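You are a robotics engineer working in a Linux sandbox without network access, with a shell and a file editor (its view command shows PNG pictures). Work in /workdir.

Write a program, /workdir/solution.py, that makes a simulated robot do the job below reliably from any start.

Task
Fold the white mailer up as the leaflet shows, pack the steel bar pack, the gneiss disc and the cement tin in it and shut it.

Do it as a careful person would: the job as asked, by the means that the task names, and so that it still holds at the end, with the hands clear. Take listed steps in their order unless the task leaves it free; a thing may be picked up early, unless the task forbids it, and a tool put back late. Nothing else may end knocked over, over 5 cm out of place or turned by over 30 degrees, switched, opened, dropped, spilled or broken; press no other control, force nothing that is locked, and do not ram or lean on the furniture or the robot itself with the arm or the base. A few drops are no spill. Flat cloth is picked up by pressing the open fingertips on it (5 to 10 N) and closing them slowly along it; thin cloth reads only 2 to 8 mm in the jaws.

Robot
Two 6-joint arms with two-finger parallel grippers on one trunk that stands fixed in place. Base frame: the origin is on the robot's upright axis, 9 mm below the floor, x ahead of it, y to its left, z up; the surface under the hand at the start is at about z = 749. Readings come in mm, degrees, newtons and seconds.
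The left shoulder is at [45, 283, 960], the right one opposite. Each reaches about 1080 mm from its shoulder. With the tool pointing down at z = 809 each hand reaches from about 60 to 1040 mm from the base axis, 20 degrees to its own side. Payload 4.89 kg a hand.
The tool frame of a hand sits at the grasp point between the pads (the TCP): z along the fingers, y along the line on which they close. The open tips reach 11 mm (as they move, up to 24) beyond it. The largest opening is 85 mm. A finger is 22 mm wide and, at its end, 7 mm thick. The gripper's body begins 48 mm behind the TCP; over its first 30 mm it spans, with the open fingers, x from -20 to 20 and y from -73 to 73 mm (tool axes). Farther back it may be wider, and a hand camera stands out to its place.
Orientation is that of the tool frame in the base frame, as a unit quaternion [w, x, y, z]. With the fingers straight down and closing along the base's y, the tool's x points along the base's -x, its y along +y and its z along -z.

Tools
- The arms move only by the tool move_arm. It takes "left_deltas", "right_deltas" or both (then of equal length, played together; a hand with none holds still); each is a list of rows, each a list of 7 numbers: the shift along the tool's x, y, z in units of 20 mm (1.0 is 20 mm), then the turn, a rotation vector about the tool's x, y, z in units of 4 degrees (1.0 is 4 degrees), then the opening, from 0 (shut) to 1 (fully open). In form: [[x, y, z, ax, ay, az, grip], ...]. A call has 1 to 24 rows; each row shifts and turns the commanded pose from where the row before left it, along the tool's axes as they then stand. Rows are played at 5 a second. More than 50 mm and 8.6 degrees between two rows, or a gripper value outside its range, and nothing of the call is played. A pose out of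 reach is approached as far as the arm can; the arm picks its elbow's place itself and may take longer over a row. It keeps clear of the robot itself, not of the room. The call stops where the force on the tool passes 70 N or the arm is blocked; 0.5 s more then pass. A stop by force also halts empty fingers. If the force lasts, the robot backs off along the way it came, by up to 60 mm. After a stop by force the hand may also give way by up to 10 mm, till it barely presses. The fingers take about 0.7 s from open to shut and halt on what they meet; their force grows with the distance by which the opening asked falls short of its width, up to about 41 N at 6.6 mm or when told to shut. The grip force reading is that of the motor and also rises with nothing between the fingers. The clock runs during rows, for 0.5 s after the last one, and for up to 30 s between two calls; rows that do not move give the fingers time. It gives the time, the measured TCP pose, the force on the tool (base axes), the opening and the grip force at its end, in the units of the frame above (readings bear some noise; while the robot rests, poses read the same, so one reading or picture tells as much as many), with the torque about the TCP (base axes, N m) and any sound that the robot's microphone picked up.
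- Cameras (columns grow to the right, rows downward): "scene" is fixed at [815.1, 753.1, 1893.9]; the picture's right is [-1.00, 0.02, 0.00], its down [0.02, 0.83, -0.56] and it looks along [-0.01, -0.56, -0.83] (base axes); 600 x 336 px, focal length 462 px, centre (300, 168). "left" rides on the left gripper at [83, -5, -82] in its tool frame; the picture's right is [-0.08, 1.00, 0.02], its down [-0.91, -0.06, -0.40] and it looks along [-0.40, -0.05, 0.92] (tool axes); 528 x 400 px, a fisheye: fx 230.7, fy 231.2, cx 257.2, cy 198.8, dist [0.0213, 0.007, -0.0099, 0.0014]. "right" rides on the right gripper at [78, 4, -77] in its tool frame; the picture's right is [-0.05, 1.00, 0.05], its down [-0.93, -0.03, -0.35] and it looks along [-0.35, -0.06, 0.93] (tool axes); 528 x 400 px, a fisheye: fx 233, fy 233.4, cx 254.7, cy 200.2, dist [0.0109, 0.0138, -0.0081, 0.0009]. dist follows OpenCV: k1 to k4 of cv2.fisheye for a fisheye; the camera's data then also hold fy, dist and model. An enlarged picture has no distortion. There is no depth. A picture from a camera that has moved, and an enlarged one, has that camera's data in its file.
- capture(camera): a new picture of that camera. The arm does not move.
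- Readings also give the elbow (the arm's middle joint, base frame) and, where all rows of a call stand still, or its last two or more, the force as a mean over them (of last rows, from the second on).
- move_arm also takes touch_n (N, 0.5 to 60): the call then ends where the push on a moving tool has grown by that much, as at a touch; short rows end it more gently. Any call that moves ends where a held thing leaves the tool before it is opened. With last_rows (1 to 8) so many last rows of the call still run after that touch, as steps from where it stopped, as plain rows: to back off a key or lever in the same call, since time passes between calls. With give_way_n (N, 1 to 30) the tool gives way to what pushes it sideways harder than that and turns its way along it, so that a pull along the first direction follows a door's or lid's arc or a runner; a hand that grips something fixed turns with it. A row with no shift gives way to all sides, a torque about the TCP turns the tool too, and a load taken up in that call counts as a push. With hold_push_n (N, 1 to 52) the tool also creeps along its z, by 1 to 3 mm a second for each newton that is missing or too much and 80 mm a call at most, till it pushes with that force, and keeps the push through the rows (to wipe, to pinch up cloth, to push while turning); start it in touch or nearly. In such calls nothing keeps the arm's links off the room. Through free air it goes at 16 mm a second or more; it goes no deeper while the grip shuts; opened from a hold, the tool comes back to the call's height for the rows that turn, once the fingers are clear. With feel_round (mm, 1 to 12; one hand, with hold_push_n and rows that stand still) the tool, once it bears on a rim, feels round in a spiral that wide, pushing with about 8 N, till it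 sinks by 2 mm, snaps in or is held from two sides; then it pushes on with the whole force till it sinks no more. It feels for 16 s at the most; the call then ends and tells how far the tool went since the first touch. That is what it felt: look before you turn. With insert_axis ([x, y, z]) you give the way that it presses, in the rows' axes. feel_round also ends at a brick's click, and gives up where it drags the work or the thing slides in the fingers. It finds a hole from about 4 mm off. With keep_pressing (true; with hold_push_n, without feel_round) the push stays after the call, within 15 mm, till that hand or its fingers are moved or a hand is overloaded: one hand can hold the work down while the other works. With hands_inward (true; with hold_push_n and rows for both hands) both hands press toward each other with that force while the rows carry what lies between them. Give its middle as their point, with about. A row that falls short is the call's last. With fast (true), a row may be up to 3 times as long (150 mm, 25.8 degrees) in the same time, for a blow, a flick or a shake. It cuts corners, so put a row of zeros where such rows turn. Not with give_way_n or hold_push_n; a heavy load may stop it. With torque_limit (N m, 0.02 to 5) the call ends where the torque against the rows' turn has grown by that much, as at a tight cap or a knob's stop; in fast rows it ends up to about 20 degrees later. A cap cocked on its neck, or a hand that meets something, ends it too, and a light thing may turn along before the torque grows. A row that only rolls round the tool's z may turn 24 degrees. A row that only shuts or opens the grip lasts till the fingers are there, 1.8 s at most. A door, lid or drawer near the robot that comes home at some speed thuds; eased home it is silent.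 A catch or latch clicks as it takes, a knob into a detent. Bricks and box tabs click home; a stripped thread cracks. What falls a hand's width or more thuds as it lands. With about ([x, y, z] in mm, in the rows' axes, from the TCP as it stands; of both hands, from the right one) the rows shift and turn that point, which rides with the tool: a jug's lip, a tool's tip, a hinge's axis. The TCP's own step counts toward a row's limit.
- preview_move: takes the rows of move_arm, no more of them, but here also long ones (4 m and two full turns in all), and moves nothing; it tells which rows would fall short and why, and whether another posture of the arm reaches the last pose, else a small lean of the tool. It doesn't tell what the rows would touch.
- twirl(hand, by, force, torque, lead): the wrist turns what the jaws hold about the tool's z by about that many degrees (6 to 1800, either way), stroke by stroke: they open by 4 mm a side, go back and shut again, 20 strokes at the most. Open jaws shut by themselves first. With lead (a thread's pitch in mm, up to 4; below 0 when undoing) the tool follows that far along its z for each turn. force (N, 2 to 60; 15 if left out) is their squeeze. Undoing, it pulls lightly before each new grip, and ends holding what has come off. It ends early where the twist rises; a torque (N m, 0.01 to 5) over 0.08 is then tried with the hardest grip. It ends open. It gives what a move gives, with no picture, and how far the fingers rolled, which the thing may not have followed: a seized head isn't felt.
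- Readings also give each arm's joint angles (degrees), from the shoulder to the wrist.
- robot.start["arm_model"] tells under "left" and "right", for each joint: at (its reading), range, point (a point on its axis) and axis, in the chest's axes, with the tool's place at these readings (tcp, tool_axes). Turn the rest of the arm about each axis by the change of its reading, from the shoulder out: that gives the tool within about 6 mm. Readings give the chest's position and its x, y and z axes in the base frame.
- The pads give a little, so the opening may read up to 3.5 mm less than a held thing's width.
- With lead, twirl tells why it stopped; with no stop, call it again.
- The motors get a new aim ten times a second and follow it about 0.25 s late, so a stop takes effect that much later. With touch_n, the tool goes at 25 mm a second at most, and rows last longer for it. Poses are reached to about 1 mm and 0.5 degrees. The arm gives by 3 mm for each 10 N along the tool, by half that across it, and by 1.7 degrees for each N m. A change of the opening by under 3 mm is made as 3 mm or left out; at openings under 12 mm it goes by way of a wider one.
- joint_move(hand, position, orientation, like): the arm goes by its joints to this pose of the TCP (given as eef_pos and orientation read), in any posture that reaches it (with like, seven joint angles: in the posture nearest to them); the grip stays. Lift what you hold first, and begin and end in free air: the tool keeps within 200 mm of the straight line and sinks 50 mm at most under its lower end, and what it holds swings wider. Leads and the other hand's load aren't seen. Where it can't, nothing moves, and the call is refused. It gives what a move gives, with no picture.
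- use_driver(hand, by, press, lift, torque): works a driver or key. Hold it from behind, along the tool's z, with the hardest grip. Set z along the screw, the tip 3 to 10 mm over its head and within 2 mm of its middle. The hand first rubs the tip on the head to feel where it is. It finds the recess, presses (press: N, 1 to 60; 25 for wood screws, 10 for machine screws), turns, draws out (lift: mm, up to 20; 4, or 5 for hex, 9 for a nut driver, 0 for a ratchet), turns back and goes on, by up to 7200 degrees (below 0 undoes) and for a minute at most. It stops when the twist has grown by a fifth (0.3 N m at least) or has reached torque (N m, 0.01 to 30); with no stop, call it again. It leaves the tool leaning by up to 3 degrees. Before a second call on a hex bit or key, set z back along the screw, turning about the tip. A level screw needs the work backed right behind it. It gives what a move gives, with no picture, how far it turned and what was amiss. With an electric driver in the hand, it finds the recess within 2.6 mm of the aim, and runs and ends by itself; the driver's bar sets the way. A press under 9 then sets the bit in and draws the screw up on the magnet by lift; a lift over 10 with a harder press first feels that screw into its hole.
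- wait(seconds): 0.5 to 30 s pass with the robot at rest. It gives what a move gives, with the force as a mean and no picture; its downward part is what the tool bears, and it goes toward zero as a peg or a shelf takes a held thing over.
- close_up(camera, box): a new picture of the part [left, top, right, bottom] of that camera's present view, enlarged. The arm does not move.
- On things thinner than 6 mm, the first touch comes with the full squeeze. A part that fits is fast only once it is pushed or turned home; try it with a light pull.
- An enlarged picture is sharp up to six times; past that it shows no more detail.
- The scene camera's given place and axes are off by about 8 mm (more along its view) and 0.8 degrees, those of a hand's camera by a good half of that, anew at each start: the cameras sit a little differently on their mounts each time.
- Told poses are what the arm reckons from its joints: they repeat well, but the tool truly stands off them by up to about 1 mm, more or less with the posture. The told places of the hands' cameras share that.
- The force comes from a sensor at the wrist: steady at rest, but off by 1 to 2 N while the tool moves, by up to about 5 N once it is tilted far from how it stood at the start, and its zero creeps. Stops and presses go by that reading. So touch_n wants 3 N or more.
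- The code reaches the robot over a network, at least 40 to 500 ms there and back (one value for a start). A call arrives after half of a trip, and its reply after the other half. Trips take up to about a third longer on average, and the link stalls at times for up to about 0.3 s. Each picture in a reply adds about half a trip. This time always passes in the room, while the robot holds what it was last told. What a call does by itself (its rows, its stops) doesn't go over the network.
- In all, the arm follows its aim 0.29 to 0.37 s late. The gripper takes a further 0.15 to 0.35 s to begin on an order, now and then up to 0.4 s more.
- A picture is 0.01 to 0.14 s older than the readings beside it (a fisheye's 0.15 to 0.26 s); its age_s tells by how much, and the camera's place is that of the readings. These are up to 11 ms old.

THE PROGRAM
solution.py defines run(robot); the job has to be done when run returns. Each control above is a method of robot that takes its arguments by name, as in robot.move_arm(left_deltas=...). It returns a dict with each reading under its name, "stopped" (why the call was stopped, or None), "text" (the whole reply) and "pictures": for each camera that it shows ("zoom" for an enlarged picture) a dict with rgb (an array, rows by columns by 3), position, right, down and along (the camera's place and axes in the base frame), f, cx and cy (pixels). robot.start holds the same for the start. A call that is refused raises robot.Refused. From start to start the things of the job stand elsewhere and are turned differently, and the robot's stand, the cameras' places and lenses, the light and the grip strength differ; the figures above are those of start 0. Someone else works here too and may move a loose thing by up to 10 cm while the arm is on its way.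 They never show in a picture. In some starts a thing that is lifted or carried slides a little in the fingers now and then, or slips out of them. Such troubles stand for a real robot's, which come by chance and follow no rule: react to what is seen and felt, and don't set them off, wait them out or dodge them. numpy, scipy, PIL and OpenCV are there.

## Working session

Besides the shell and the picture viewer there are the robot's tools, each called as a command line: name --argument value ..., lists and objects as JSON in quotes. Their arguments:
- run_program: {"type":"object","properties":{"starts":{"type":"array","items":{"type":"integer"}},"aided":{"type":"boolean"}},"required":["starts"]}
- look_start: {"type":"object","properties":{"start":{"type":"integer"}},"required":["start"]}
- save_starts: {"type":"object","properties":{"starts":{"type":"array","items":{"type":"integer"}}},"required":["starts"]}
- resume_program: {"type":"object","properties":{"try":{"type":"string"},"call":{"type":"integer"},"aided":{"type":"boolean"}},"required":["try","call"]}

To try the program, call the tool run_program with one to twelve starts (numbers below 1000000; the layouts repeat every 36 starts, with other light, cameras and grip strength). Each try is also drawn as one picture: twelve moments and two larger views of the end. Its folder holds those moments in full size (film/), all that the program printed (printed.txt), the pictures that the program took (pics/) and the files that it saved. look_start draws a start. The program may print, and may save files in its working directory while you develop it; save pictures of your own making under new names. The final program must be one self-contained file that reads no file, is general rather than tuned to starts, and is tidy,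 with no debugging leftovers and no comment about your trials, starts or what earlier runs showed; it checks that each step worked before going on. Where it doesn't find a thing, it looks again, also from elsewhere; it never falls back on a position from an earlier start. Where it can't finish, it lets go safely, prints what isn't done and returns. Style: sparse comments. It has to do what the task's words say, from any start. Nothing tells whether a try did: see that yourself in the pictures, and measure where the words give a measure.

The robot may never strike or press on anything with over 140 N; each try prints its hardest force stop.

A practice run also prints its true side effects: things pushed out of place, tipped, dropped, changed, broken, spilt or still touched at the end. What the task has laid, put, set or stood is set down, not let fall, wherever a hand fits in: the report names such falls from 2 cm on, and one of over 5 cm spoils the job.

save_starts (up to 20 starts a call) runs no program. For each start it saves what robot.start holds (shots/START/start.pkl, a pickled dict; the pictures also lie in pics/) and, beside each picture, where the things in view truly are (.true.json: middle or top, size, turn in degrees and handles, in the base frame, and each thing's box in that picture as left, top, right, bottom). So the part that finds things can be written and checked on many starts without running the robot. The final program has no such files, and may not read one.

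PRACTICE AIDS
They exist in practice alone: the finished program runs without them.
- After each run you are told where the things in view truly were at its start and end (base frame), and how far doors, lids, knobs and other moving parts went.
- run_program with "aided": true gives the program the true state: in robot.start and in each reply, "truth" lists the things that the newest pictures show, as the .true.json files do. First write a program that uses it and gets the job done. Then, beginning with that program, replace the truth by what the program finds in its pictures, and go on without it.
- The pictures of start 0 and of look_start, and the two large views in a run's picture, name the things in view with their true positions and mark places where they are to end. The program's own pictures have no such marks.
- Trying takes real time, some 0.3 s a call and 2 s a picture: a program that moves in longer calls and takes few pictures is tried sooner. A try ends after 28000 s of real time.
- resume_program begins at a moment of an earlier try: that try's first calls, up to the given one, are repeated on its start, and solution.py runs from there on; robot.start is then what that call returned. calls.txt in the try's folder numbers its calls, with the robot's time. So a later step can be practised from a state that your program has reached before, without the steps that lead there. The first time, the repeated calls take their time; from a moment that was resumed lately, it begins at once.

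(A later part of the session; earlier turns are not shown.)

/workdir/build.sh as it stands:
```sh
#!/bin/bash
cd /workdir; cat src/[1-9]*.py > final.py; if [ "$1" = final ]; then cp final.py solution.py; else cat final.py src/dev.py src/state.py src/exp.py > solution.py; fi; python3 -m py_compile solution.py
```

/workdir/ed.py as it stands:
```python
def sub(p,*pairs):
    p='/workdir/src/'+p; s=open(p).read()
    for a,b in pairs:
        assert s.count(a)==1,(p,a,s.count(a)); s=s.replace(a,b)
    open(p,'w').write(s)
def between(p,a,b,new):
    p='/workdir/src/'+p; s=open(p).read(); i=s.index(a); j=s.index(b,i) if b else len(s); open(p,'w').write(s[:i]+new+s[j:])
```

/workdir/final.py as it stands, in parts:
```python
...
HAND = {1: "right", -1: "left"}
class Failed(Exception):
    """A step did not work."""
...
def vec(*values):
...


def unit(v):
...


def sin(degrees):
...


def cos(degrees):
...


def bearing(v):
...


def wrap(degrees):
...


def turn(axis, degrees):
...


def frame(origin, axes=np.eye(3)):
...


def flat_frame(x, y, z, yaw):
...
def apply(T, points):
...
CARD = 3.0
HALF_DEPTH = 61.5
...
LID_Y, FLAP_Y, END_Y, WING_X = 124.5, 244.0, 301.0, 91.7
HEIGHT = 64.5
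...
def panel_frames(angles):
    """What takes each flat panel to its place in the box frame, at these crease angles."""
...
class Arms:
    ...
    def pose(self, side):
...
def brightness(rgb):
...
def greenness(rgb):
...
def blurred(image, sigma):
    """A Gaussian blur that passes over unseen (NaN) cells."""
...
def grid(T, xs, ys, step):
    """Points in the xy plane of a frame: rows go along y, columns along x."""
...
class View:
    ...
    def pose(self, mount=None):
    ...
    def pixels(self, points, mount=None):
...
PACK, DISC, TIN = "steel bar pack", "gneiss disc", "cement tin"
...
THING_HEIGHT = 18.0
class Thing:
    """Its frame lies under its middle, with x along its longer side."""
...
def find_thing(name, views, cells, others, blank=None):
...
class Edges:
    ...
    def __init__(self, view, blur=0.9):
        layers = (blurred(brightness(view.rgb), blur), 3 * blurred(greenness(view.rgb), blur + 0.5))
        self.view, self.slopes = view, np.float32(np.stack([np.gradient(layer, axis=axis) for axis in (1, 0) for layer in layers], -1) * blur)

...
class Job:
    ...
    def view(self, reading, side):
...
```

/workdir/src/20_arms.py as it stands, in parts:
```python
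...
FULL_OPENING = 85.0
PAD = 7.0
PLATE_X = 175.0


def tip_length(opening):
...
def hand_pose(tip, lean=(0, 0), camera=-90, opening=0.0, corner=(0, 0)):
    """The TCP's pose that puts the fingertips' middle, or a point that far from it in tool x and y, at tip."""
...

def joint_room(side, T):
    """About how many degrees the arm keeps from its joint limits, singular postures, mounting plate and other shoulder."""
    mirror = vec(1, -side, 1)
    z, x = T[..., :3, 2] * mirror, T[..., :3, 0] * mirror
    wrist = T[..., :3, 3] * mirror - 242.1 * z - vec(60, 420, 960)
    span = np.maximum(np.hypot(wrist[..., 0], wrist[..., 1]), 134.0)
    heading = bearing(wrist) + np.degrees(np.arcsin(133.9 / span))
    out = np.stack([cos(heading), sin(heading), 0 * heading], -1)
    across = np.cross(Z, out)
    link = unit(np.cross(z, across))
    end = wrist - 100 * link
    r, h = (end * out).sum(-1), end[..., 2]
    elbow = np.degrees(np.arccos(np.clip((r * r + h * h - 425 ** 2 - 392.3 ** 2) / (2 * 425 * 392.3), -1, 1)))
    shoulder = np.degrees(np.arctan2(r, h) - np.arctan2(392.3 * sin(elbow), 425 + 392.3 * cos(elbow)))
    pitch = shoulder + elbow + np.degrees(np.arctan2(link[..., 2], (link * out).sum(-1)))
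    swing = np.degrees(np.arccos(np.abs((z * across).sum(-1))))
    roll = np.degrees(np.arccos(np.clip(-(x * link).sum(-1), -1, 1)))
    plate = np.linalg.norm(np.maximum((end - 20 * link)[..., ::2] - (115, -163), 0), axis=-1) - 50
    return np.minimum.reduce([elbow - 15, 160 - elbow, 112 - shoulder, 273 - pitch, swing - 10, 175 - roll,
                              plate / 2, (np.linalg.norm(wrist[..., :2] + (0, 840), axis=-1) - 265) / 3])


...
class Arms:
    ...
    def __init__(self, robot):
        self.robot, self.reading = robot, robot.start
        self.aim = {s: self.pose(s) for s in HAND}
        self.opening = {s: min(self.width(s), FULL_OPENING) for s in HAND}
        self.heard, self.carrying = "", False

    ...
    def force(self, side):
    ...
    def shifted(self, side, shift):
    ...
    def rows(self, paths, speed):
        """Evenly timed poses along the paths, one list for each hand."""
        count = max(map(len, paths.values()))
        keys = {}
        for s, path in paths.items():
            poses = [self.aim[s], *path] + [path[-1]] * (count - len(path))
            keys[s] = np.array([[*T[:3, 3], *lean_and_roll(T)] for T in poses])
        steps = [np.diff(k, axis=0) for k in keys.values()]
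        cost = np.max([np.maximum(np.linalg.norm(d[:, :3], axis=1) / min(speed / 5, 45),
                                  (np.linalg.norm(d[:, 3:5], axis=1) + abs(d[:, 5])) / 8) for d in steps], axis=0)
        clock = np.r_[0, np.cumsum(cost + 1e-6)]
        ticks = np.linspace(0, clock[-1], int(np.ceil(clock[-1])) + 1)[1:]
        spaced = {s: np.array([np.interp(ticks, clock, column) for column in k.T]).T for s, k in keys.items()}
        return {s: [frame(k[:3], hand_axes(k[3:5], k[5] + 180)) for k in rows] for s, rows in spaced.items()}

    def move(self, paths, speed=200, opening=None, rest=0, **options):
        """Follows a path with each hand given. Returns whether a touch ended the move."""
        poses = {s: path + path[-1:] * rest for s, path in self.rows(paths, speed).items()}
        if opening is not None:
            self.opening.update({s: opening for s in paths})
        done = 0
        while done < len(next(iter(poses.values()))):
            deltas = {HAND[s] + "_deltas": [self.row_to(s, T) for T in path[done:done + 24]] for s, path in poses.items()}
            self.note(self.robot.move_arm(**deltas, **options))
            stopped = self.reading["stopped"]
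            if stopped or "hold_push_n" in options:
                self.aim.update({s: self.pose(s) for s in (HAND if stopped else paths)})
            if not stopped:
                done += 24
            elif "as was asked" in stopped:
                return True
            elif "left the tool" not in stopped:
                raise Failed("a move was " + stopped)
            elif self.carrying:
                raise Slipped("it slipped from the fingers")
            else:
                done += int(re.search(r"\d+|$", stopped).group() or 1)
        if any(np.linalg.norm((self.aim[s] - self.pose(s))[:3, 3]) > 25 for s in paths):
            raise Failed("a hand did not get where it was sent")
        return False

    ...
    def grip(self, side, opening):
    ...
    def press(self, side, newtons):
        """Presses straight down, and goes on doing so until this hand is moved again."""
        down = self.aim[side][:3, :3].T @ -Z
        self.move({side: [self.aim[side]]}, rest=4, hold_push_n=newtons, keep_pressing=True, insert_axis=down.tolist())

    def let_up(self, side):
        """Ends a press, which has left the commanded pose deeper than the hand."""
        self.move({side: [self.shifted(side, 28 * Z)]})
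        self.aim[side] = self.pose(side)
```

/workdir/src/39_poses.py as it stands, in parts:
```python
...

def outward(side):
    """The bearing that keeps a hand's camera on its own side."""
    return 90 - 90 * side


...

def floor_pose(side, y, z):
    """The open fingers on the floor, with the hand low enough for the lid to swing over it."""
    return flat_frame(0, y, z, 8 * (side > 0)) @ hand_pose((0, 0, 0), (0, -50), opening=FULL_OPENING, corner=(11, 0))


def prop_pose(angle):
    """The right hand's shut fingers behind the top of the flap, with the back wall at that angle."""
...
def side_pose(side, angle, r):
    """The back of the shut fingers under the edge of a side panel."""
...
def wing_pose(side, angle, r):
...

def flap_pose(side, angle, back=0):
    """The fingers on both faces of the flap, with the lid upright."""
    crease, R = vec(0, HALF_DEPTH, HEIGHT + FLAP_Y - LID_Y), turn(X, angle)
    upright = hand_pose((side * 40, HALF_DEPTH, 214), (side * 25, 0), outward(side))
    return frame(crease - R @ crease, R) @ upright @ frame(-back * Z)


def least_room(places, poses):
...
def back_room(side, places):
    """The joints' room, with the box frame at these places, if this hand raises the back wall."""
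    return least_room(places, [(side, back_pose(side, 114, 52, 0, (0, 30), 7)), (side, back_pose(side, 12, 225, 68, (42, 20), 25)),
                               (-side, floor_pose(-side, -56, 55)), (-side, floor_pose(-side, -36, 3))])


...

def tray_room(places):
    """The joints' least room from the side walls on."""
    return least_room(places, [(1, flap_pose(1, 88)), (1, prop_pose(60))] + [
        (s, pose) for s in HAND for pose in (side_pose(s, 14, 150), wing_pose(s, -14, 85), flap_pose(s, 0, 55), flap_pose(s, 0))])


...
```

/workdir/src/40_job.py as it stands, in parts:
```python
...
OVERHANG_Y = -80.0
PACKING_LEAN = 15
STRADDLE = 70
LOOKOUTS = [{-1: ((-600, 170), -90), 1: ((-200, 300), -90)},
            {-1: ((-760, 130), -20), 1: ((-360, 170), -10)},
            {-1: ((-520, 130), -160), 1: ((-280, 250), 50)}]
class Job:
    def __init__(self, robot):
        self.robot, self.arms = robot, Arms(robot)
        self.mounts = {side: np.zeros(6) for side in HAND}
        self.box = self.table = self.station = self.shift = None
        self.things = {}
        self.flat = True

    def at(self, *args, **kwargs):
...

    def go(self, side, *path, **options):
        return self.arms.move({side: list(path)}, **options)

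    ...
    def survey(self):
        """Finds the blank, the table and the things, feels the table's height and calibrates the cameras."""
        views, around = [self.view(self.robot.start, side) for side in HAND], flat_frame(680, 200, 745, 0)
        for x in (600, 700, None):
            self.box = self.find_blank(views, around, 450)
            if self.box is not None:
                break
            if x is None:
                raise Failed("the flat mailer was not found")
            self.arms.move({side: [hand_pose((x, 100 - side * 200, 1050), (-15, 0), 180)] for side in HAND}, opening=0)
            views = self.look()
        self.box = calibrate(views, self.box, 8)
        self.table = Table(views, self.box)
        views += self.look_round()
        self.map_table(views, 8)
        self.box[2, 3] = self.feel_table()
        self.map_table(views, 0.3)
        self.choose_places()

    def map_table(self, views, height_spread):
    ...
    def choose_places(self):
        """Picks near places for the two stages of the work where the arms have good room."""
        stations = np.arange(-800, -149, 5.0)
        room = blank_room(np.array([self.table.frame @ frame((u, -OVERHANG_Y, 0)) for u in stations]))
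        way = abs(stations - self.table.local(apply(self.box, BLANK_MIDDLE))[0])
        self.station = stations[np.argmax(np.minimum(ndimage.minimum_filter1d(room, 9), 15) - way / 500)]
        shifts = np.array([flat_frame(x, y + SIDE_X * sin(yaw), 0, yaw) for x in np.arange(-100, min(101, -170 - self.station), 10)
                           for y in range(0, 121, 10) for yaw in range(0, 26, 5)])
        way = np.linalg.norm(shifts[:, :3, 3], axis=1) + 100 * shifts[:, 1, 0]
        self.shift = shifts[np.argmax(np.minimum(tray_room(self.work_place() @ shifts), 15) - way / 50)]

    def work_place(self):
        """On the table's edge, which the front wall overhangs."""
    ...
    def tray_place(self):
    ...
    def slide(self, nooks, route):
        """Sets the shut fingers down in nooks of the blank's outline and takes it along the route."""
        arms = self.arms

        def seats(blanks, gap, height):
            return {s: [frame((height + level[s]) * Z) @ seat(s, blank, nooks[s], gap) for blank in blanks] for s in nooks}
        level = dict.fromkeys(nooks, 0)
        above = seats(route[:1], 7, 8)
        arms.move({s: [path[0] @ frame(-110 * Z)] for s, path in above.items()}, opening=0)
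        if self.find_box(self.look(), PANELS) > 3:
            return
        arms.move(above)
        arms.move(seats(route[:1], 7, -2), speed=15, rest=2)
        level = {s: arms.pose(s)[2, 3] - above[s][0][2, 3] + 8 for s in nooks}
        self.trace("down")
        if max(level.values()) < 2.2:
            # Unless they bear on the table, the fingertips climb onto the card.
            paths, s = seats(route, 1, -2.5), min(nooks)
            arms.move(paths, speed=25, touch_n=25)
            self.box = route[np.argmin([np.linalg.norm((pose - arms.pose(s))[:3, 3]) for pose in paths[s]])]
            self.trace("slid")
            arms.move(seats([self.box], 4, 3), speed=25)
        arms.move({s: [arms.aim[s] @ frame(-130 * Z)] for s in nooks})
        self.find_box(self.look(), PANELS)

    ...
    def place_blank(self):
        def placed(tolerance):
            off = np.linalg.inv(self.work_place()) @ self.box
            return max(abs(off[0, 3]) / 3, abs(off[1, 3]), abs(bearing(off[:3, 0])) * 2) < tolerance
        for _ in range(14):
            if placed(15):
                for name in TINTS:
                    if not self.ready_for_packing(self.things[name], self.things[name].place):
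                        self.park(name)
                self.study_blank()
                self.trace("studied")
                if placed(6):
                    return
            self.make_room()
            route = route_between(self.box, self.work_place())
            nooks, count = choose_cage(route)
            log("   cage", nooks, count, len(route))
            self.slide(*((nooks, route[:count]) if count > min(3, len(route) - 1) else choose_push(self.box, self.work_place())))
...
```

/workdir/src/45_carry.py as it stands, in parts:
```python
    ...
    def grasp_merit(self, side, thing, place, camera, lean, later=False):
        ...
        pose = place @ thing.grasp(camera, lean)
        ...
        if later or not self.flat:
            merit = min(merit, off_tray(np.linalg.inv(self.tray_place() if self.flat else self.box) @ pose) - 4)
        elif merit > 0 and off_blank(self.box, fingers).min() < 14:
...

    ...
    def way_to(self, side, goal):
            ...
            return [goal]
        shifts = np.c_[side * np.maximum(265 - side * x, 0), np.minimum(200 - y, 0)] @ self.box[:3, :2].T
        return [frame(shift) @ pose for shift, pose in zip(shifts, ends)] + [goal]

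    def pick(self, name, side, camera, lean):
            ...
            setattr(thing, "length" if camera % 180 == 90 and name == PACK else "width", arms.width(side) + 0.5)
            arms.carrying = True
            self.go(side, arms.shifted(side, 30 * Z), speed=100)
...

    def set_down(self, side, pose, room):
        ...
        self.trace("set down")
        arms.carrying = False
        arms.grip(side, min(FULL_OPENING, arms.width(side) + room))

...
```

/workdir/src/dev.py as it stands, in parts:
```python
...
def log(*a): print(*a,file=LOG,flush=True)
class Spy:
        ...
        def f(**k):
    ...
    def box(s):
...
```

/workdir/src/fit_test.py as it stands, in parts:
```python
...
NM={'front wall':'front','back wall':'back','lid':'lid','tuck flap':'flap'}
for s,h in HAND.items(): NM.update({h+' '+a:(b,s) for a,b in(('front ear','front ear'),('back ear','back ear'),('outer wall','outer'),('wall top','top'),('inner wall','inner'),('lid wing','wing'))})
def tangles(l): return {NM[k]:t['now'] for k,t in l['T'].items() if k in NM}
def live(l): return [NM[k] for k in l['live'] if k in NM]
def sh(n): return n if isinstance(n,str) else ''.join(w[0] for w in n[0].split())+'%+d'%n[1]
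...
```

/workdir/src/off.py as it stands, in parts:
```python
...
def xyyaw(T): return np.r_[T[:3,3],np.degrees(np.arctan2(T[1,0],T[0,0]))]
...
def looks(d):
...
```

View /workdir/pics/m.png

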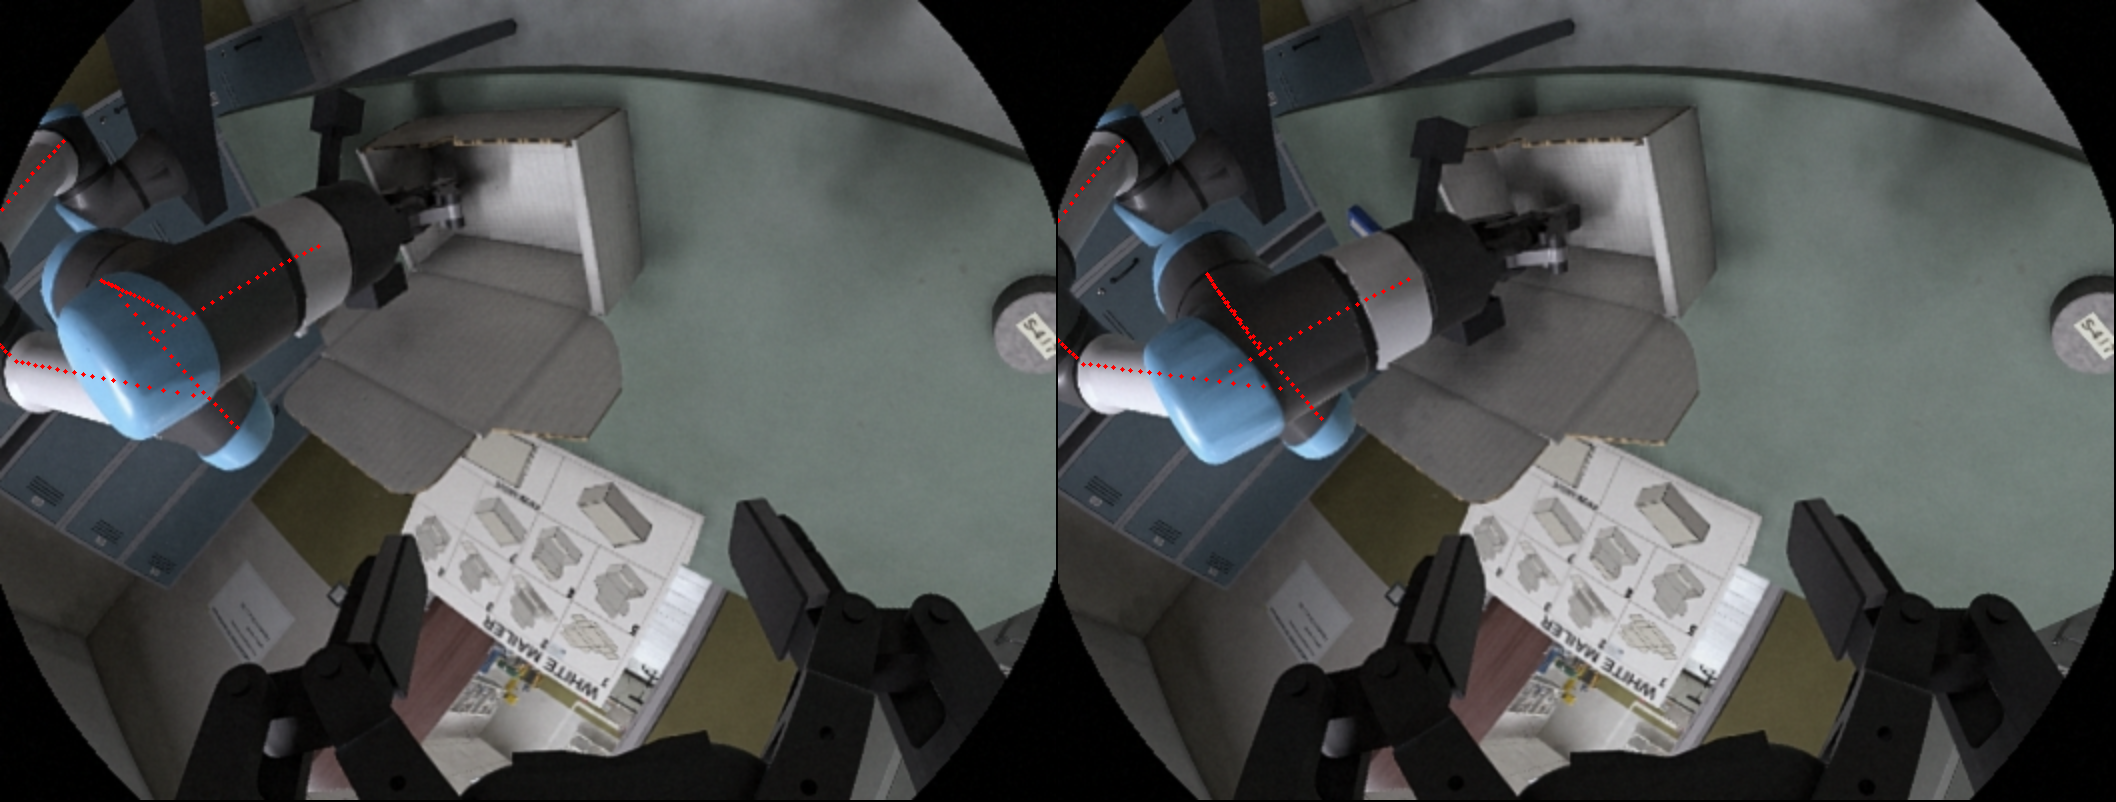

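```bash
cd /workdir
cat > src/34_shape.py <<'E'


# ---------------------------------------------------------------- the half-folded mailer

def rim_of(outline, heights, spacing=6.0):
    """Points round an outline at these heights, each with the direction of the rim there."""
    samples = []
    for a, b in zip(np.array(outline), np.roll(outline, -1, 0)):
        count = max(round(np.linalg.norm(b - a) / spacing), 1)
        samples += [(*(a + (b - a) * (i + 0.5) / count), z, *unit(b - a), 0) for i in range(count) for z in heights]
    return np.reshape(samples, (-1, 2, 3))


RIMS = {name: rim_of(panel[3], (0, CARD)) for name, panel in PANELS.items()}
PANEL_MASKS = {name: cv2.fillPoly(np.zeros((1300, 1300), np.uint8), [np.int32(np.round(np.multiply(panel[3], 2))) + 650], 1) > 0
               for name, panel in PANELS.items()}


def carried_by(name):
    """A panel and all those that hang on it."""
    return [name] + [below for child, panel in PANELS.items() if panel[0] == name for below in carried_by(child)]


def rims_in_sight(eye, angles, names):
    """The rims of these panels that no panel hides from a point in the box frame."""
    frames = panel_frames(angles)
    rims = np.concatenate([RIMS[name] @ frames[name][:3, :3].T + [frames[name][:3, 3], 0 * Z] for name in names])
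    for name, mask in PANEL_MASKS.items():
        flat = np.linalg.inv(frames[name])
        points = apply(flat, rims[:, 0])
        rays = unit(apply(flat, eye) - points)
        way = (vec(0, CARD)[:, None] - points[:, 2]) / (rays[:, 2] + 1e-9)
        at = np.int32(np.clip(2 * (points + way[..., None] * rays) + 650.5, 0, 1299))
        rims = rims[~((way > 1) & mask[at[..., 1], at[..., 0]]).any(0)]
    return rims


def places_around(T, xs, ys, yaws):
    shifts = np.array([frame((x, y, 0)) for x in xs for y in ys])
    return (T @ shifts[:, None] @ np.array([flat_frame(0, 0, 0, yaw) for yaw in yaws])).reshape(-1, 4, 4)


class Edges:
    """The edges that a view shows, blurred by so many pixels."""

    def __init__(self, view, blur=0.9):
        layers = (blurred(brightness(view.rgb), blur), 3 * blurred(greenness(view.rgb), blur + 0.5))
        self.view, self.slopes = view, np.float32(np.stack([d for layer in layers for d in np.gradient(layer)[::-1]], -1) * blur)

    def evidence(self, places, rims):
        """For rims laid in each place: above 0 at each point where an edge runs along them, NaN where unseen."""
        points, ways = (rims[:, k] @ places[:, :3, :3].transpose(0, 2, 1) for k in (0, 1))
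        points += places[:, None, :3, 3]
        at = self.view.pixels(points)
        dx, dy = np.moveaxis(unit(self.view.pixels(points + ways) - at + 1e-9), -1, 0)[..., None]
        slope = cv2.remap(self.slopes, np.float32(at), None, cv2.INTER_LINEAR, borderValue=(np.nan,) * 4)
        across, along = (np.linalg.norm(slope[..., :2] * a + slope[..., 2:] * b, axis=-1) for a, b in ((dy, -dx), (dx, dy)))
        return np.log1p(np.minimum(across / (along + 0.015), 12)) - BASE

    def of_mailer(self, places, angles, names=PANELS, stride=1):
        eye = apply(np.linalg.inv(places[len(places) // 2]), self.view.pose()[:3, 3])
        rims = rims_in_sight(eye, angles, names)[::stride]
        return self.evidence(places, rims) if len(rims) else np.zeros((len(places), 0))
BASE = 0.8


def support(edges, *args, **kwargs):
    return sum(np.nansum(e.of_mailer(*args, **kwargs), -1) for e in edges)


def climb(T, score, reaches, leverage):
    """The best place near a frame, sought in ever smaller steps."""
    for reach in reaches:
        steps = np.linspace(-reach, reach, 5)
        places = places_around(T, steps, steps, steps * leverage)
        T = places[score(places).argmax()]
    return T


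def fit_mailer(edges, T, angles, ranges):
    """The box frame and those crease angles that have a range, fitted to the edges; first how well they fit."""
    angles = dict(angles)
    for reaches in ((8, 4, 2), (2, 1)):
        T = climb(T, lambda places: support(edges, places, angles), reaches, 0.5)
        for name in (name for name in PANELS if name in ranges):
            trials = np.arange(*ranges[name], 3) if reaches[0] > 2 else angles[name] + np.arange(-3, 4)
            angles[name] = max(trials, key=lambda a: support(edges, T[None], {**angles, name: a}, carried_by(name))[0])
    evidence = np.concatenate([e.of_mailer(T[None], angles)[0] for e in edges])
    return np.nansum(evidence) / max(np.isfinite(evidence).sum(), len(evidence) / 2), T, angles


def search_mailer(views, T, angles):
    """Where, far and wide around a frame, the mailer with these crease angles fits best."""
    edges, steps = [Edges(view, 2.5) for view in views], np.arange(-126, 127, 7)
    turned = [places_around(T, steps, steps, [yaw]) for yaw in range(-45, 46, 5)]
    scores = [support(edges, places, angles, stride=7) for places in turned]
    return np.concatenate(turned)[np.argmax(scores)]


def find_in_tray(thing, view, box, others):
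    """The thing's place on the tray's floor, by the edges of its top; None if it is not there."""
    round_ = thing.name != PACK
    corners = [(cos(a), sin(a)) for a in range(0, 360, 10)] if round_ else [(1, 1), (-1, 1), (-1, -1), (1, -1)]
    rim = rim_of(np.multiply(corners, (thing.width if round_ else thing.length, thing.width)) / 2, [THING_HEIGHT])
    coarse, fine = Edges(view, 2), Edges(view, 1.2)
    xs, ys = (np.arange(thing.width / 2 - wall, wall - thing.width / 2 + 2, 3) for wall in (95, 60))
    fits = []
    for yaw in [-90] if round_ else range(-180, 0, 10):
        places = places_around(box @ frame(CARD * Z), xs, ys, [yaw])
        for other in others:
            places = places[np.linalg.norm(places[:, :3, 3] - other.middle, axis=1) > 35]
        place = places[np.nansum(coarse.evidence(places, rim), -1).argmax()]
        place = climb(place, lambda near: np.nansum(fine.evidence(near, rim), -1), (3, 1), 2 * (not round_))
        fits.append((np.nansum(fine.evidence(place[None], rim)) / len(rim), place))
    agreed, place = max(fits, key=lambda fit: fit[0])
    log("   in tray", thing.name, round(agreed, 2))
    return place if agreed > LEAST else None
LEAST = -9
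E
python3 - <<'E'
from ed import *
sub('34_shape.py',("[d for layer in layers for d in np.gradient(layer)[::-1]]","[np.gradient(layer, axis=axis) for axis in (1, 0) for layer in layers]"))
E
./build.sh; cat > /tmp/a.py <<'E'
import sys; sys.path[:0]=['/workdir/src']
from fit_test import *
EARS=[(n,s) for n in('front ear','back ear') for s in HAND]
FREE={'back':['back'],'ears':['front','back']+EARS,'left':['back','front',('outer',-1)],'tray':[('outer',1)],'all packed':[('wing',1),('wing',-1),'flap'],'shut':['lid']}
rng=np.random.default_rng(0)
for d in ('037_start1','037_start14','037_start29'):
  for l in looks(d):
    if l['tag'] not in FREE: continue
    t0=time.time(); A=tangles(l); E=[Edges(v) for v in l['V']]; F=FREE[l['tag']]
    A0={**A,**{n:A[n]+rng.uniform(-5,5) for n in F}}
    q,T,B=fit_mailer(E,l['true']@flat_frame(*rng.uniform(-5,5,2),0,rng.uniform(-2,2)),A0,{n:(-12,115) for n in F})
    t1=time.time()
    T0=l['true']@flat_frame(*rng.uniform(-75,75,2),0,rng.uniform(-30,30))
    q1=fit_mailer(E,T0,A0,{n:(-12,115) for n in F})[0]; t2=time.time()
    q2,T2,_=fit_mailer(E,search_mailer(l['V'],T0,A0),A0,{n:(-12,115) for n in F})
    q3=fit_mailer(E,l['true']@flat_frame(22,0,0,0),A0,{n:(-12,115) for n in F})[0]
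    def margin(n):
        a=np.arange(-12,115,2); s=np.array([support(E,T[None],{**B,n:x},carried_by(n))[0] for x in a]); near=abs(a-A[n])<14
        return '%s %+.0f(%.0f/%.0f)'%(sh(n),B[n]-A[n],s[near].max(),s[~near].max())
    print(d[9:],l['tag'],xyyaw(np.linalg.inv(l['true'])@T)[[0,1,3]],'q %.2f lost %.2f %.2f found %.2f'%(q,q1,q3,q2),*map(margin,F),'%.1f %.1f'%(t1-t0,time.time()-t2))
E
python3 /tmp/a.py
cat > /tmp/b.py <<'E'
import sys; sys.path[:0]=['/workdir/src']
from fit_test import *
final.log=lambda *a:print(*a[1:],end=' ')
for d in ('037_start1','037_start14'):
  for l in looks(d):
    if l['tag']!='packed': continue
    others=[]
    for n in (PACK,DISC,TIN):
        k=l['T'][n]; t=Thing(n,flat_frame(*k['centre'][:2],l['box'][2,3]+3,k['yaw']),k['size'][0]-3*(n==PACK),k['size'][1])
        p=find_in_tray(t,l['V'][0],l['true'],others); inv=np.linalg.inv(l['true'])
        print((apply(inv,p[:3,3])-apply(inv,t.middle))[:2],'%.0f'%wrap(2*(xyyaw(p)[3]-k['yaw'])) if n==PACK else '',end=' | '); others.append(t)
    print()
E
time python3 /tmp/b.py
```

```text
1 back [-1.7 -0.2 -0.4] q 0.22 lost -0.39 0.16 found 0.22 back +1(104/-98) 0.5 2.7
1 ears [-1.7  0.7 -0. ] q 0.36 lost -0.07 0.29 found 0.36 front +1(263/103) back +1(118/-103) fe+1 -0(59/0) fe-1 +2(70/33) be+1 +2(27/-5) be-1 +1(34/-5) 0.9 3.9
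1 ears [2.5 1.  0.2] q 0.37 lost -0.19 0.33 found 0.37 front +0(275/50) back +1(121/-122) fe+1 +3(48/20) fe-1 -3(81/27) be+1 +5(38/-12) be-1 -2(48/8) 0.9 3.9
1 left [-2.7  0.6 -0.6] q 0.39 lost -0.36 0.37 found 0.40 back +0(137/-136) front +1(132/44) o-1 +3(203/-28) 0.7 3.0
1 tray [ 0.7 -0.6 -0.4] q 0.50 lost -0.32 0.39 found 0.50 o+1 +0(201/-7) 0.3 1.9
1 all packed [ 0.8 -0.2 -0.5] q 0.57 lost -0.22 0.33 found 0.57 w+1 -1(23/-1) w-1 -1(26/-1) flap +2(78/-17) 0.5 2.4
1 shut [ 0.1 -0.6 -0. ] q 0.89 lost -0.20 0.54 found 0.91 lid -0(514/63) 0.3 1.5
14 back [ 1.5 -0.3  0. ] q 0.09 lost -0.43 0.02 found 0.09 back +1(38/-112) 0.4 2.5
14 ears [1.3 1.5 0.3] q 0.28 lost -0.14 0.26 found 0.28 front -0(297/108) back +1(80/-128) fe+1 -1(72/-6) fe-1 -0(74/32) be+1 +3(18/-3) be-1 +1(49/-2) 0.9 4.0
14 ears [ 2.3 -0.1  0.2] q 0.32 lost -0.38 0.26 found 0.31 front +1(252/63) back +1(127/-111) fe+1 +2(44/4) fe-1 -2(75/35) be+1 +3(51/-6) be-1 -2(52/-1) 0.9 4.0
14 left [ 1.8 -0.1  0. ] q 0.34 lost -0.15 0.15 found 0.34 back +1(119/-139) front +1(146/76) o-1 -2(181/-34) 0.6 3.1
14 tray [ 0.7 -0.2  0.3] q 0.44 lost -0.41 0.28 found 0.43 o+1 -1(195/-14) 0.3 1.9
14 all packed [ 1.7 -1.4  0.6] q 0.47 lost -0.31 0.31 found 0.48 w+1 -2(34/-7) w-1 -2(27/-2) flap -1(51/-20) 0.5 2.5
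14 shut [ 1.1 -2.1 -0.1] q 0.69 lost 0.05 0.37 found 0.70 lid -1(404/24) 0.3 1.5
29 back [ 1.3  2.2 -0.3] q 0.16 lost -0.38 0.09 found 0.16 back +2(30/-151) 0.4 2.6
29 ears [ 1.7  0.5 -0.4] q 0.31 lost -0.23 0.25 found 0.31 front +0(313/111) back +0(43/-112) fe+1 +2(38/8) fe-1 +0(96/10) be+1 +4(57/-8) be-1 +4(1/-8) 0.9 4.2
29 ears [ 1.2 -1.1 -0.4] q 0.30 lost -0.31 0.24 found 0.30 front +3(216/75) back -1(161/-88) fe+1 +2(36/9) fe-1 -1(61/26) be+1 +3(64/1) be-1 -1(58/2) 0.9 4.0
29 left [-1.7 -0.2 -0.3] q 0.37 lost -0.35 0.33 found 0.36 back +1(137/-120) front +2(153/66) o-1 +2(183/-12) 0.7 3.1
29 tray [-0.9 -0.7 -0.7] q 0.44 lost -0.35 0.34 found 0.44 o+1 -2(202/72) 0.3 1.9
steel bar pack 0.63 [-2.3  6.7] 0 | gneiss disc 0.11 [311.5 -41.3]  | cement tin -0.06 [-392.9 -234.9]  | 
steel bar pack 0.83 [-14.3   7.2] 2 | gneiss disc 0.42 [-0.7  1. ]  | cement tin 0.06 [-315.4 -234.4]  | 
steel bar pack 0.52 [-15.3   7.2] 2 | gneiss disc 1.0 [-25.7  52.5]  | cement tin 1.28 [-0.1 -1.3]  | 
steel bar pack 1.11 [-1.9  1. ] 2 | gneiss disc -0.03 [-409.8 -134.9]  | cement tin 0.0 [-390.8   30.5]  | 
steel bar pack 1.2 [0.6 0. ] 0 | gneiss disc 0.39 [0.3 0.7]  | cement tin 0.07 [-430.3  -21.5]  | 
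steel bar pack 1.2 [1.1 0.5] -2 | gneiss disc 0.85 [-27.7  45.2]  | cement tin 1.25 [ 0.9 -2. ]  | 
real	0m2.717s
user	0m2.771s
sys	0m0.132s
```

```bash
cd /workdir && python3 - <<'E'
from ed import *
between('34_shape.py','RIMS = {','def places_around','''def on_crease(name, points):
    _, crease, axis, outline = PANELS[name]
    near = [cv2.pointPolygonTest(np.float32(outline), tuple(p[:2]), True) > -1 for p in points]
    return near & (abs((points - vec(*crease, 0)) @ np.cross(axis, Z)) < 1)


RIMS = {name: rim_of(panel[3], (0, CARD)) for name, panel in PANELS.items()}
CREASES = {name: {other: on_crease(other, rim[:, 0]) for other, panel in PANELS.items() if panel[0] and name in (other, panel[0])}
           for name, rim in RIMS.items()}
PANEL_MASKS = {name: cv2.fillPoly(np.zeros((1300, 1300), np.uint8), [np.int32(np.round(np.multiply(panel[3], 2))) + 650], 1) > 0
               for name, panel in PANELS.items()}


def carried_by(name):
    """A panel and all those that hang on it."""
    return [name] + [below for child, panel in PANELS.items() if panel[0] == name for below in carried_by(child)]


def rims_in_sight(eye, angles, names):
    """The cut edges and bent creases of these panels that no panel hides from a point in the box frame."""
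    frames, rims = panel_frames(angles), []
    for name in names:
        flat = np.any([points & (abs(angles[other]) < 25) for other, points in CREASES[name].items()], axis=0)
        rims.append(RIMS[name][~flat] @ frames[name][:3, :3].T + [frames[name][:3, 3], 0 * Z])
    rims = np.concatenate(rims)
    for name, mask in PANEL_MASKS.items():
        unfold = np.linalg.inv(frames[name])
        points = apply(unfold, rims[:, 0])
        rays = unit(apply(unfold, eye) - points)
        way = (vec(0, CARD)[:, None] - points[:, 2]) / (rays[:, 2] + 1e-9)
        at = np.int32(np.clip(2 * (points + way[..., None] * rays) + 650.5, 0, 1299))
        rims = rims[~((way > 1) & mask[at[..., 1], at[..., 0]]).any(0)]
    return rims


''')
sub('fit_test.py',("return {NM[k]:t['now'] for k,t in l['T'].items() if k in NM}","return {**dict.fromkeys(PANELS,0),**{NM[k]:t['now'] for k,t in l['T'].items() if k in NM}}"))
E
./build.sh; python3 /tmp/a.py; cat > /tmp/b.py <<'E'
import sys; sys.path[:0]=['/workdir/src']
from fit_test import *
final.log=lambda *a:print(*a[1:],end=' ')
for d in ('037_start1','037_start14'):
  for l in looks(d):
    if l['tag']!='packed': continue
    others=[]
    for n in (PACK,TIN):
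        k=l['T'][n]; t=Thing(n,flat_frame(*k['centre'][:2],l['box'][2,3]+3,k['yaw']),k['size'][0]-3*(n==PACK),k['size'][1])
        p=find_thing(n,l['V'],grid(l['true']@frame(CARD*Z),(-150,151),(-120,121),3.),others); inv=np.linalg.inv(l['true'])
        if p: print((apply(inv,p.middle)-apply(inv,t.middle))[:2],vec(p.length,p.width),'%.0f'%wrap(2*(xyyaw(p.place)[3]-k['yaw'])) if n==PACK else '',end=' | ')
    print()
E
time python3 /tmp/b.py
```

```text
1 back [ 0.3  0.4 -0.7] q 0.76 lost -0.30 0.55 found 0.75 back +0(109/11) 0.3 1.4
1 ears [-0.2  1.2 -0. ] q 0.75 lost 0.07 0.60 found 0.75 front +0(274/105) back +0(176/-9) fe+1 -0(50/-11) fe-1 -0(80/12) be+1 +4(35/8) be-1 +1(39/-5) 0.7 3.0
1 ears [-0.   0.5  0.2] q 0.70 lost -0.08 0.55 found 0.70 front +0(271/55) back +1(185/-34) fe+1 +0(52/10) fe-1 +0(78/16) be+1 +3(46/-7) be-1 +1(42/-3) 0.7 3.2
1 left [ 0.2  0.1 -0.3] q 0.65 lost -0.23 0.50 found 0.65 back +0(161/-29) front +2(164/55) o-1 +0(224/-33) 0.5 2.4
1 tray [ 1.2 -0.1 -0.4] q 0.65 lost -0.28 0.49 found 0.65 o+1 +0(203/-5) 0.3 1.5
1 all packed [ 0.8 -0.2 -0.5] q 0.67 lost -0.27 0.38 found 0.67 w+1 -1(26/-1) w-1 -1(28/-1) flap +2(69/-26) 0.4 2.0
1 shut [ 0.1 -0.6 -0. ] q 0.89 lost -0.20 0.54 found 0.91 lid -0(514/63) 0.3 1.5
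14 back [0.5 1.1 0. ] q 0.62 lost -0.44 0.44 found 0.63 back +1(115/-7) 0.3 1.4
14 ears [1.3 1.5 0.3] q 0.68 lost -0.08 0.61 found 0.68 front -0(267/108) back +0(165/-9) fe+1 -1(53/-13) fe-1 -0(74/20) be+1 +3(26/8) be-1 +1(48/-3) 0.7 3.0
14 ears [0.6 0.4 0.2] q 0.62 lost -0.39 0.52 found 0.62 front +1(248/64) back -0(190/-33) fe+1 -0(47/-2) fe-1 -0(71/13) be+1 +2(53/-1) be-1 +0(53/-1) 0.7 2.9
14 left [ 1.8  0.4 -0.2] q 0.58 lost -0.04 0.29 found 0.58 back -0(131/-41) front +1(144/72) o-1 -2(187/-30) 0.5 2.3
14 tray [1.2 0.8 0.5] q 0.61 lost -0.45 0.40 found 0.61 o+1 -1(193/-12) 0.3 1.5
14 all packed [ 1.2 -0.4  0.3] q 0.59 lost -0.32 0.36 found 0.59 w+1 -2(32/-6) w-1 -1(27/-3) flap +1(50/-19) 0.4 2.0
14 shut [ 1.1 -2.1 -0.1] q 0.69 lost 0.05 0.37 found 0.70 lid -1(404/24) 0.3 1.5
29 back [ 0.3  1.2 -0.6] q 0.67 lost -0.36 0.46 found 0.66 back +0(121/13) 0.3 1.3
29 ears [ 0.2  1.  -0.1] q 0.68 lost -0.19 0.53 found 0.68 front +0(282/104) back +0(105/-14) fe+1 -1(43/0) fe-1 +0(74/-5) be+1 +3(61/3) be-1 +3(7/-2) 0.7 2.9
29 ears [ 0.6  0.8 -0.1] q 0.65 lost -0.17 0.43 found 0.65 front +1(268/65) back +0(165/-31) fe+1 +1(48/3) fe-1 +0(75/20) be+1 +3(66/5) be-1 -2(57/2) 0.8 3.0
29 left [-1.2  0.3 -0.3] q 0.56 lost -0.29 0.46 found 0.51 back -0(103/-40) front +1(155/61) o-1 +2(179/-14) 0.5 2.3
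29 tray [-0.4  0.3 -0.5] q 0.62 lost -0.28 0.42 found 0.62 o+1 -2(200/72) 0.3 1.4
steel bar pack [0.44] [-1.5  1.2] [70.4 44.7] -1 | cement tin [] 
steel bar pack [0.37] [-0.1  2.1] [70.2 47.1] 0 | cement tin [] 
steel bar pack [0.44] [-1.5  1.6] [70.7 44.5] -1 | cement tin [0.37] [0.  2.7] [47.5 47.5]  | 
steel bar pack [0.31] [0.4 2.3] [63.9 43.5] -0 | cement tin [] 
steel bar pack [0.34] [-0.9  1.5] [63.2 43.4] -1 | cement tin [] 
steel bar pack [0.33] [-0.7  1.7] [63.4 43.4] -1 | cement tin [0.36] [1.3 1.9] [47.6 47.6]  | 
real	0m2.014s
user	0m2.113s
sys	0m0.104s
```

```bash
cd /workdir && cp -r src /tmp/src_037 && python3 - <<'E'
from ed import *
# shape
between('34_shape.py','def find_in_tray',None,'''def find_in_tray(thing, view, box, others):
    """The thing's place in the tray, or None. The grey disc is told from the card by the round edge of its top."""
    floor = box @ frame(CARD * Z)
    if thing.name != DISC:
        found = find_thing(thing.name, [view], grid(floor, (-150, 151), (-120, 121), 3.0), others)
        inside = found and (abs(apply(np.linalg.inv(box), found.middle)[:2]) < (85, 50)).all()
        return found.place if inside else None
    rim = rim_of([thing.width / 2 * vec(cos(a), sin(a)) for a in range(0, 360, 8)], [THING_HEIGHT])
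    places = places_around(floor, *(np.arange(thing.width / 2 - wall, wall - thing.width / 2) for wall in (96, 61)), [-90])
    for other in others:
        places = places[np.linalg.norm(places[:, :3, 3] - other.middle, axis=1) > 40]
    scores = np.nansum(Edges(view, 1.2).evidence(places, rim), -1) / len(rim)
    log("   in tray", round(scores.max(), 2))
    return places[scores.argmax()] if scores.max() > 0.18 else None
''')
sub('34_shape.py',(' - BASE',' - 0.8'),('BASE = 0.8\n',''),
('''def climb(T, score, reaches, leverage):
    """The best place near a frame, sought in ever smaller steps."""
    for reach in reaches:
        steps = np.linspace(-reach, reach, 5)
        places = places_around(T, steps, steps, steps * leverage)
        T = places[score(places).argmax()]
    return T


''',''),
('''        T = climb(T, lambda places: support(edges, places, angles), reaches, 0.5)
''','''        for steps in (np.linspace(-reach, reach, 5) for reach in reaches):
            places = places_around(T, steps, steps, steps / 2)
            T = places[support(edges, places, angles).argmax()]
'''))
# arms
between('20_arms.py','def joint_room','    r, h = ','''def wrist_posture(side, T):
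    """Mirrored to a left arm and seen from its shoulder: the wrist's centre, the way its link points and the arm's heading."""
    z = T[..., :3, 2] * (1, -side, 1)
    wrist = T[..., :3, 3] * (1, -side, 1) - 242.1 * z - SHOULDER
    span = np.maximum(np.hypot(wrist[..., 0], wrist[..., 1]), 134.0)
    heading = bearing(wrist) + np.degrees(np.arcsin(133.9 / span))
    out = np.stack([cos(heading), sin(heading), 0 * heading], -1)
    return wrist, unit(np.cross(z, np.cross(Z, out))), out


def wrist_balls(side, T):
    """The centres and radii of balls that enclose the wrist and the forearm's end."""
    wrist, link, out = wrist_posture(side, T)
    across = np.cross(Z, out)
    end = wrist - 100 * link + 127 * across
    centres = ([wrist - way * link for way in (0, 60, 120)] + [end + way * across for way in (-65, 0, 40)]
               + [end + way * (0.3 * Z - out) for way in (70, 140, 210)])
    return (np.stack(centres, -2) + SHOULDER) * (1, -side, 1), vec(45, 45, 45, 50, 60, 45, 48, 48, 48)


def joint_room(side, T):
    """About how many degrees the arm keeps from its joint limits, singular postures, mounting plate and other shoulder."""
    wrist, link, out = wrist_posture(side, T)
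    z, x = T[..., :3, 2] * (1, -side, 1), T[..., :3, 0] * (1, -side, 1)
    across, end = np.cross(Z, out), wrist - 100 * link
''')
sub('20_arms.py',('PLATE_X = 175.0\n','PLATE_X = 175.0\nSHOULDER = vec(60, 420, 960)\n'),('- 265) / 3','- 250) / 3'),
('self.heard, self.carrying = "", False','self.heard, self.carrier, self.pressing = "", None, None\n        self.low = 850.0'),
('elif self.carrying:','elif self.carrier:'),
('''        steps = [np.diff(k, axis=0) for k in keys.values()]
        cost = np.max([np.maximum(np.linalg.norm(d[:, :3], axis=1) / min(speed / 5, 45),
                                  (np.linalg.norm(d[:, 3:5], axis=1) + abs(d[:, 5])) / 8) for d in steps], axis=0)
        clock = np.r_[0, np.cumsum(cost + 1e-6)]''',
'''        costs = []
        for key in keys.values():
            step = np.diff(key, axis=0)
            costs += [np.linalg.norm(step[:, :3], axis=1) * 5 / speed, (np.linalg.norm(step[:, 3:5], axis=1) + abs(step[:, 5])) / 8,
                      -step[:, 2] * (key[1:, 2] < self.low) * 5 / SINKING_SPEED]
        clock = np.r_[0, np.cumsum(np.max(costs, axis=0) + 1e-6)]'''),
('PAD = 7.0\n','PAD = 7.0\nSINKING_SPEED = 55\n'),
('''        self.move({side: [self.aim[side]]}, rest=4, hold_push_n=newtons, keep_pressing=True, insert_axis=down.tolist())
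''','''        self.pressing = side
        for _ in range(3):
            self.move({side: [self.aim[side]]}, rest=4, hold_push_n=newtons, keep_pressing=True, insert_axis=down.tolist())
            if self.force(side)[2] > 0.7 * newtons:
                return
        raise Failed("a hand could not hold the mailer down")
'''),
('''        self.move({side: [self.shifted(side, 28 * Z)]})''','''        self.pressing = None
        self.move({side: [self.shifted(side, 28 * Z)]})'''))
# poses
sub('39_poses.py',('''def floor_pose(side, y, z):''','def floor_pose(y, z):'),('return flat_frame(0, y, z, 8 * (side > 0)) @ hand_pose((0, 0, 0),','return hand_pose((0, y, z),'),
('floor_pose(-side, -56, 55)), (-side, floor_pose(-side, -36, 3))','floor_pose(-56, 55)), (-side, floor_pose(-36, -6))'),
('''def flap_pose(side, angle, back=0):
    """The fingers on both faces of the flap, with the lid upright."""
    crease, R = vec(0, HALF_DEPTH, HEIGHT + FLAP_Y - LID_Y), turn(X, angle)
    upright = hand_pose((side * 40, HALF_DEPTH, 214), (side * 25, 0), outward(side))
    return frame(crease - R @ crease, R) @ upright @ frame(-back * Z)
''','''def flap_pose(side, angle=0, back=90):
    """The fingers on both faces of the flap, with the lid in line with the back wall."""
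    upright = hand_pose((side * 40, HALF_DEPTH, 214), (side * 25, 0), outward(side))
    return panel_frames({"back": back, "flap": angle})["flap"] @ np.linalg.inv(panel_frames({"back": 90})["flap"]) @ upright


def pinch_pose(side, y=-HALF_DEPTH, z=41):
    """The fingers on both faces of the front wall."""
    return hand_pose((side * 50, y, z), (side * 25, 0), outward(side))


def tray_pose(x, y, z):
    """The shut fingers in the tray, leaning clear of the lid and the side walls."""
    return hand_pose((x, y, z), (np.interp(x, (-72, -25, 25, 72), (17, 0, 0, -17)), -PACKING_LEAN))
'''),
('def outward(side):','PACKING_LEAN = 15\n\n\ndef outward(side):'))
between('39_poses.py','def tray_room',None,'''def tray_gap(places, centres, radii):
    """How far balls stay from the tray, its upright lid and its spread wings, at each of these places."""
    centres = (centres - places[..., None, :3, 3]) @ places[..., :3, :3]
    blocks = (((0, 0, 0), (105, 64, 66)), ((0, 62, 150), (87, 3, 91)), ((0, 62, 124), (145, 3, 56)))
    return np.min([np.linalg.norm(np.maximum(abs(centres - middle) - half, 0), axis=-1) - radii for middle, half in blocks], axis=(0, -1))


def off_tray(side, box, poses):
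    """How far the gripper, its camera and the wrist stay from the tray in these poses."""
    balls = vec((0, 35, 5, 12), (0, -35, 5, 12), (0, 50, -50, 25), (0, -50, -50, 25), (83, 0, -82, 28), (-8, 0, -100, 48), (0, 0, -180, 45))
    gripper = np.array([apply(pose, balls[:, :3]) for pose in poses])
    return min(tray_gap(box, gripper, balls[:, 3]).min(), tray_gap(box, *wrist_balls(side, poses)).min())


def tray_room(places):
    """The arms' least room from the side walls on."""
    poses = [(1, flap_pose(1, 88)), (1, prop_pose(60)), (-1, tray_pose(70, 4, 9))] + [
        (s, pose) for s in HAND for pose in (side_pose(s, 14, 150), wing_pose(s, -14, 85), flap_pose(s) @ frame(-55 * Z), flap_pose(s))]
    return np.minimum(least_room(places, poses), tray_gap(places, *wrist_balls(1, places @ tray_pose(12, 28, 5))))
''')
sub('40_job.py',('PACKING_LEAN = 15\n',''),('''        self.flat = True
''','''        self.angles = dict.fromkeys(PANELS, 0.0)

    @property
    def flat(self):
        return self.angles["back"] < 20
'''),
('''    def go(self, side''','''    def away_from(self, place):
        off = np.linalg.inv(place) @ self.box
        return max(abs(off[0, 3]) / 3, abs(off[1, 3]), abs(bearing(off[:3, 0])) * 2)

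    def go(self, side'''),
('''        def placed(tolerance):
            off = np.linalg.inv(self.work_place()) @ self.box
            return max(abs(off[0, 3]) / 3, abs(off[1, 3]), abs(bearing(off[:3, 0])) * 2) < tolerance
        for _ in range(14):
            if placed(15):''','''        for _ in range(25):
            if self.away_from(self.work_place()) < 15:'''),('if placed(6):','if self.away_from(self.work_place()) < 6:'),
('for yaw in range(0, 26, 5)','for yaw in range(0, 36, 5)'),
('''        self.map_table(views, 0.3)
''','''        self.arms.low = self.box[2, 3] + 85
        self.map_table(views, 0.3)
'''),
('''            paths, s = seats(route, 1, -2.5), min(nooks)
            arms.move(paths, speed=25, touch_n=25)''','''            level = {s: level[s] + np.clip((arms.force(s)[2] - 7) / 4, 0, 1.5) for s in nooks}
            paths, s = seats(route, 1, -2.5), min(nooks)
            arms.move(paths, speed=25, touch_n=35)'''))
sub('45_carry.py',('''            merit = min(merit, off_tray(np.linalg.inv(self.tray_place() if self.flat else self.box) @ pose) - 4)''',
'''            box = self.tray_place() if self.flat else self.box
            way = np.linspace(frame(30 * Z) @ pose, beside_tray(side, box, frame(30 * Z) @ pose), 7)
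            merit = min(merit, off_tray(side, box, np.array([pose, pose @ frame(-100 * Z), *way])) - 7)'''),
('''        shifts = np.c_[side * np.maximum(265 - side * x, 0), np.minimum(200 - y, 0)] @ self.box[:3, :2].T
        return [frame(shift) @ pose for shift, pose in zip(shifts, ends)] + [goal]''','''        return [beside_tray(side, self.box, pose) for pose in ends] + [goal]'''),
('arms.carrying = True','arms.carrier = side'),
('''        arms.carrying = False
        arms.grip(side, min''','''        arms.carrier = None
        arms.grip(side, min'''),
('''        arms.carrying = False
        below''','''        arms.carrier = None
        below'''))
sub('39_poses.py',('def tray_room(places):','''def beside_tray(side, box, pose):
    x, y, _ = apply(np.linalg.inv(box), pose[:3, 3])
    return frame(box[:3, :2] @ (side * max(265 - side * x, 0), min(200 - y, 0))) @ pose


def tray_room(places):'''))
E
grep -n "outward" src/50_fold.py | head
```

```text
48:        self.go(side, push(110, 52), push(75, 62), self.at((side * 60, -130, 110), (0, -15), outward(side)), self.aside(side))
```

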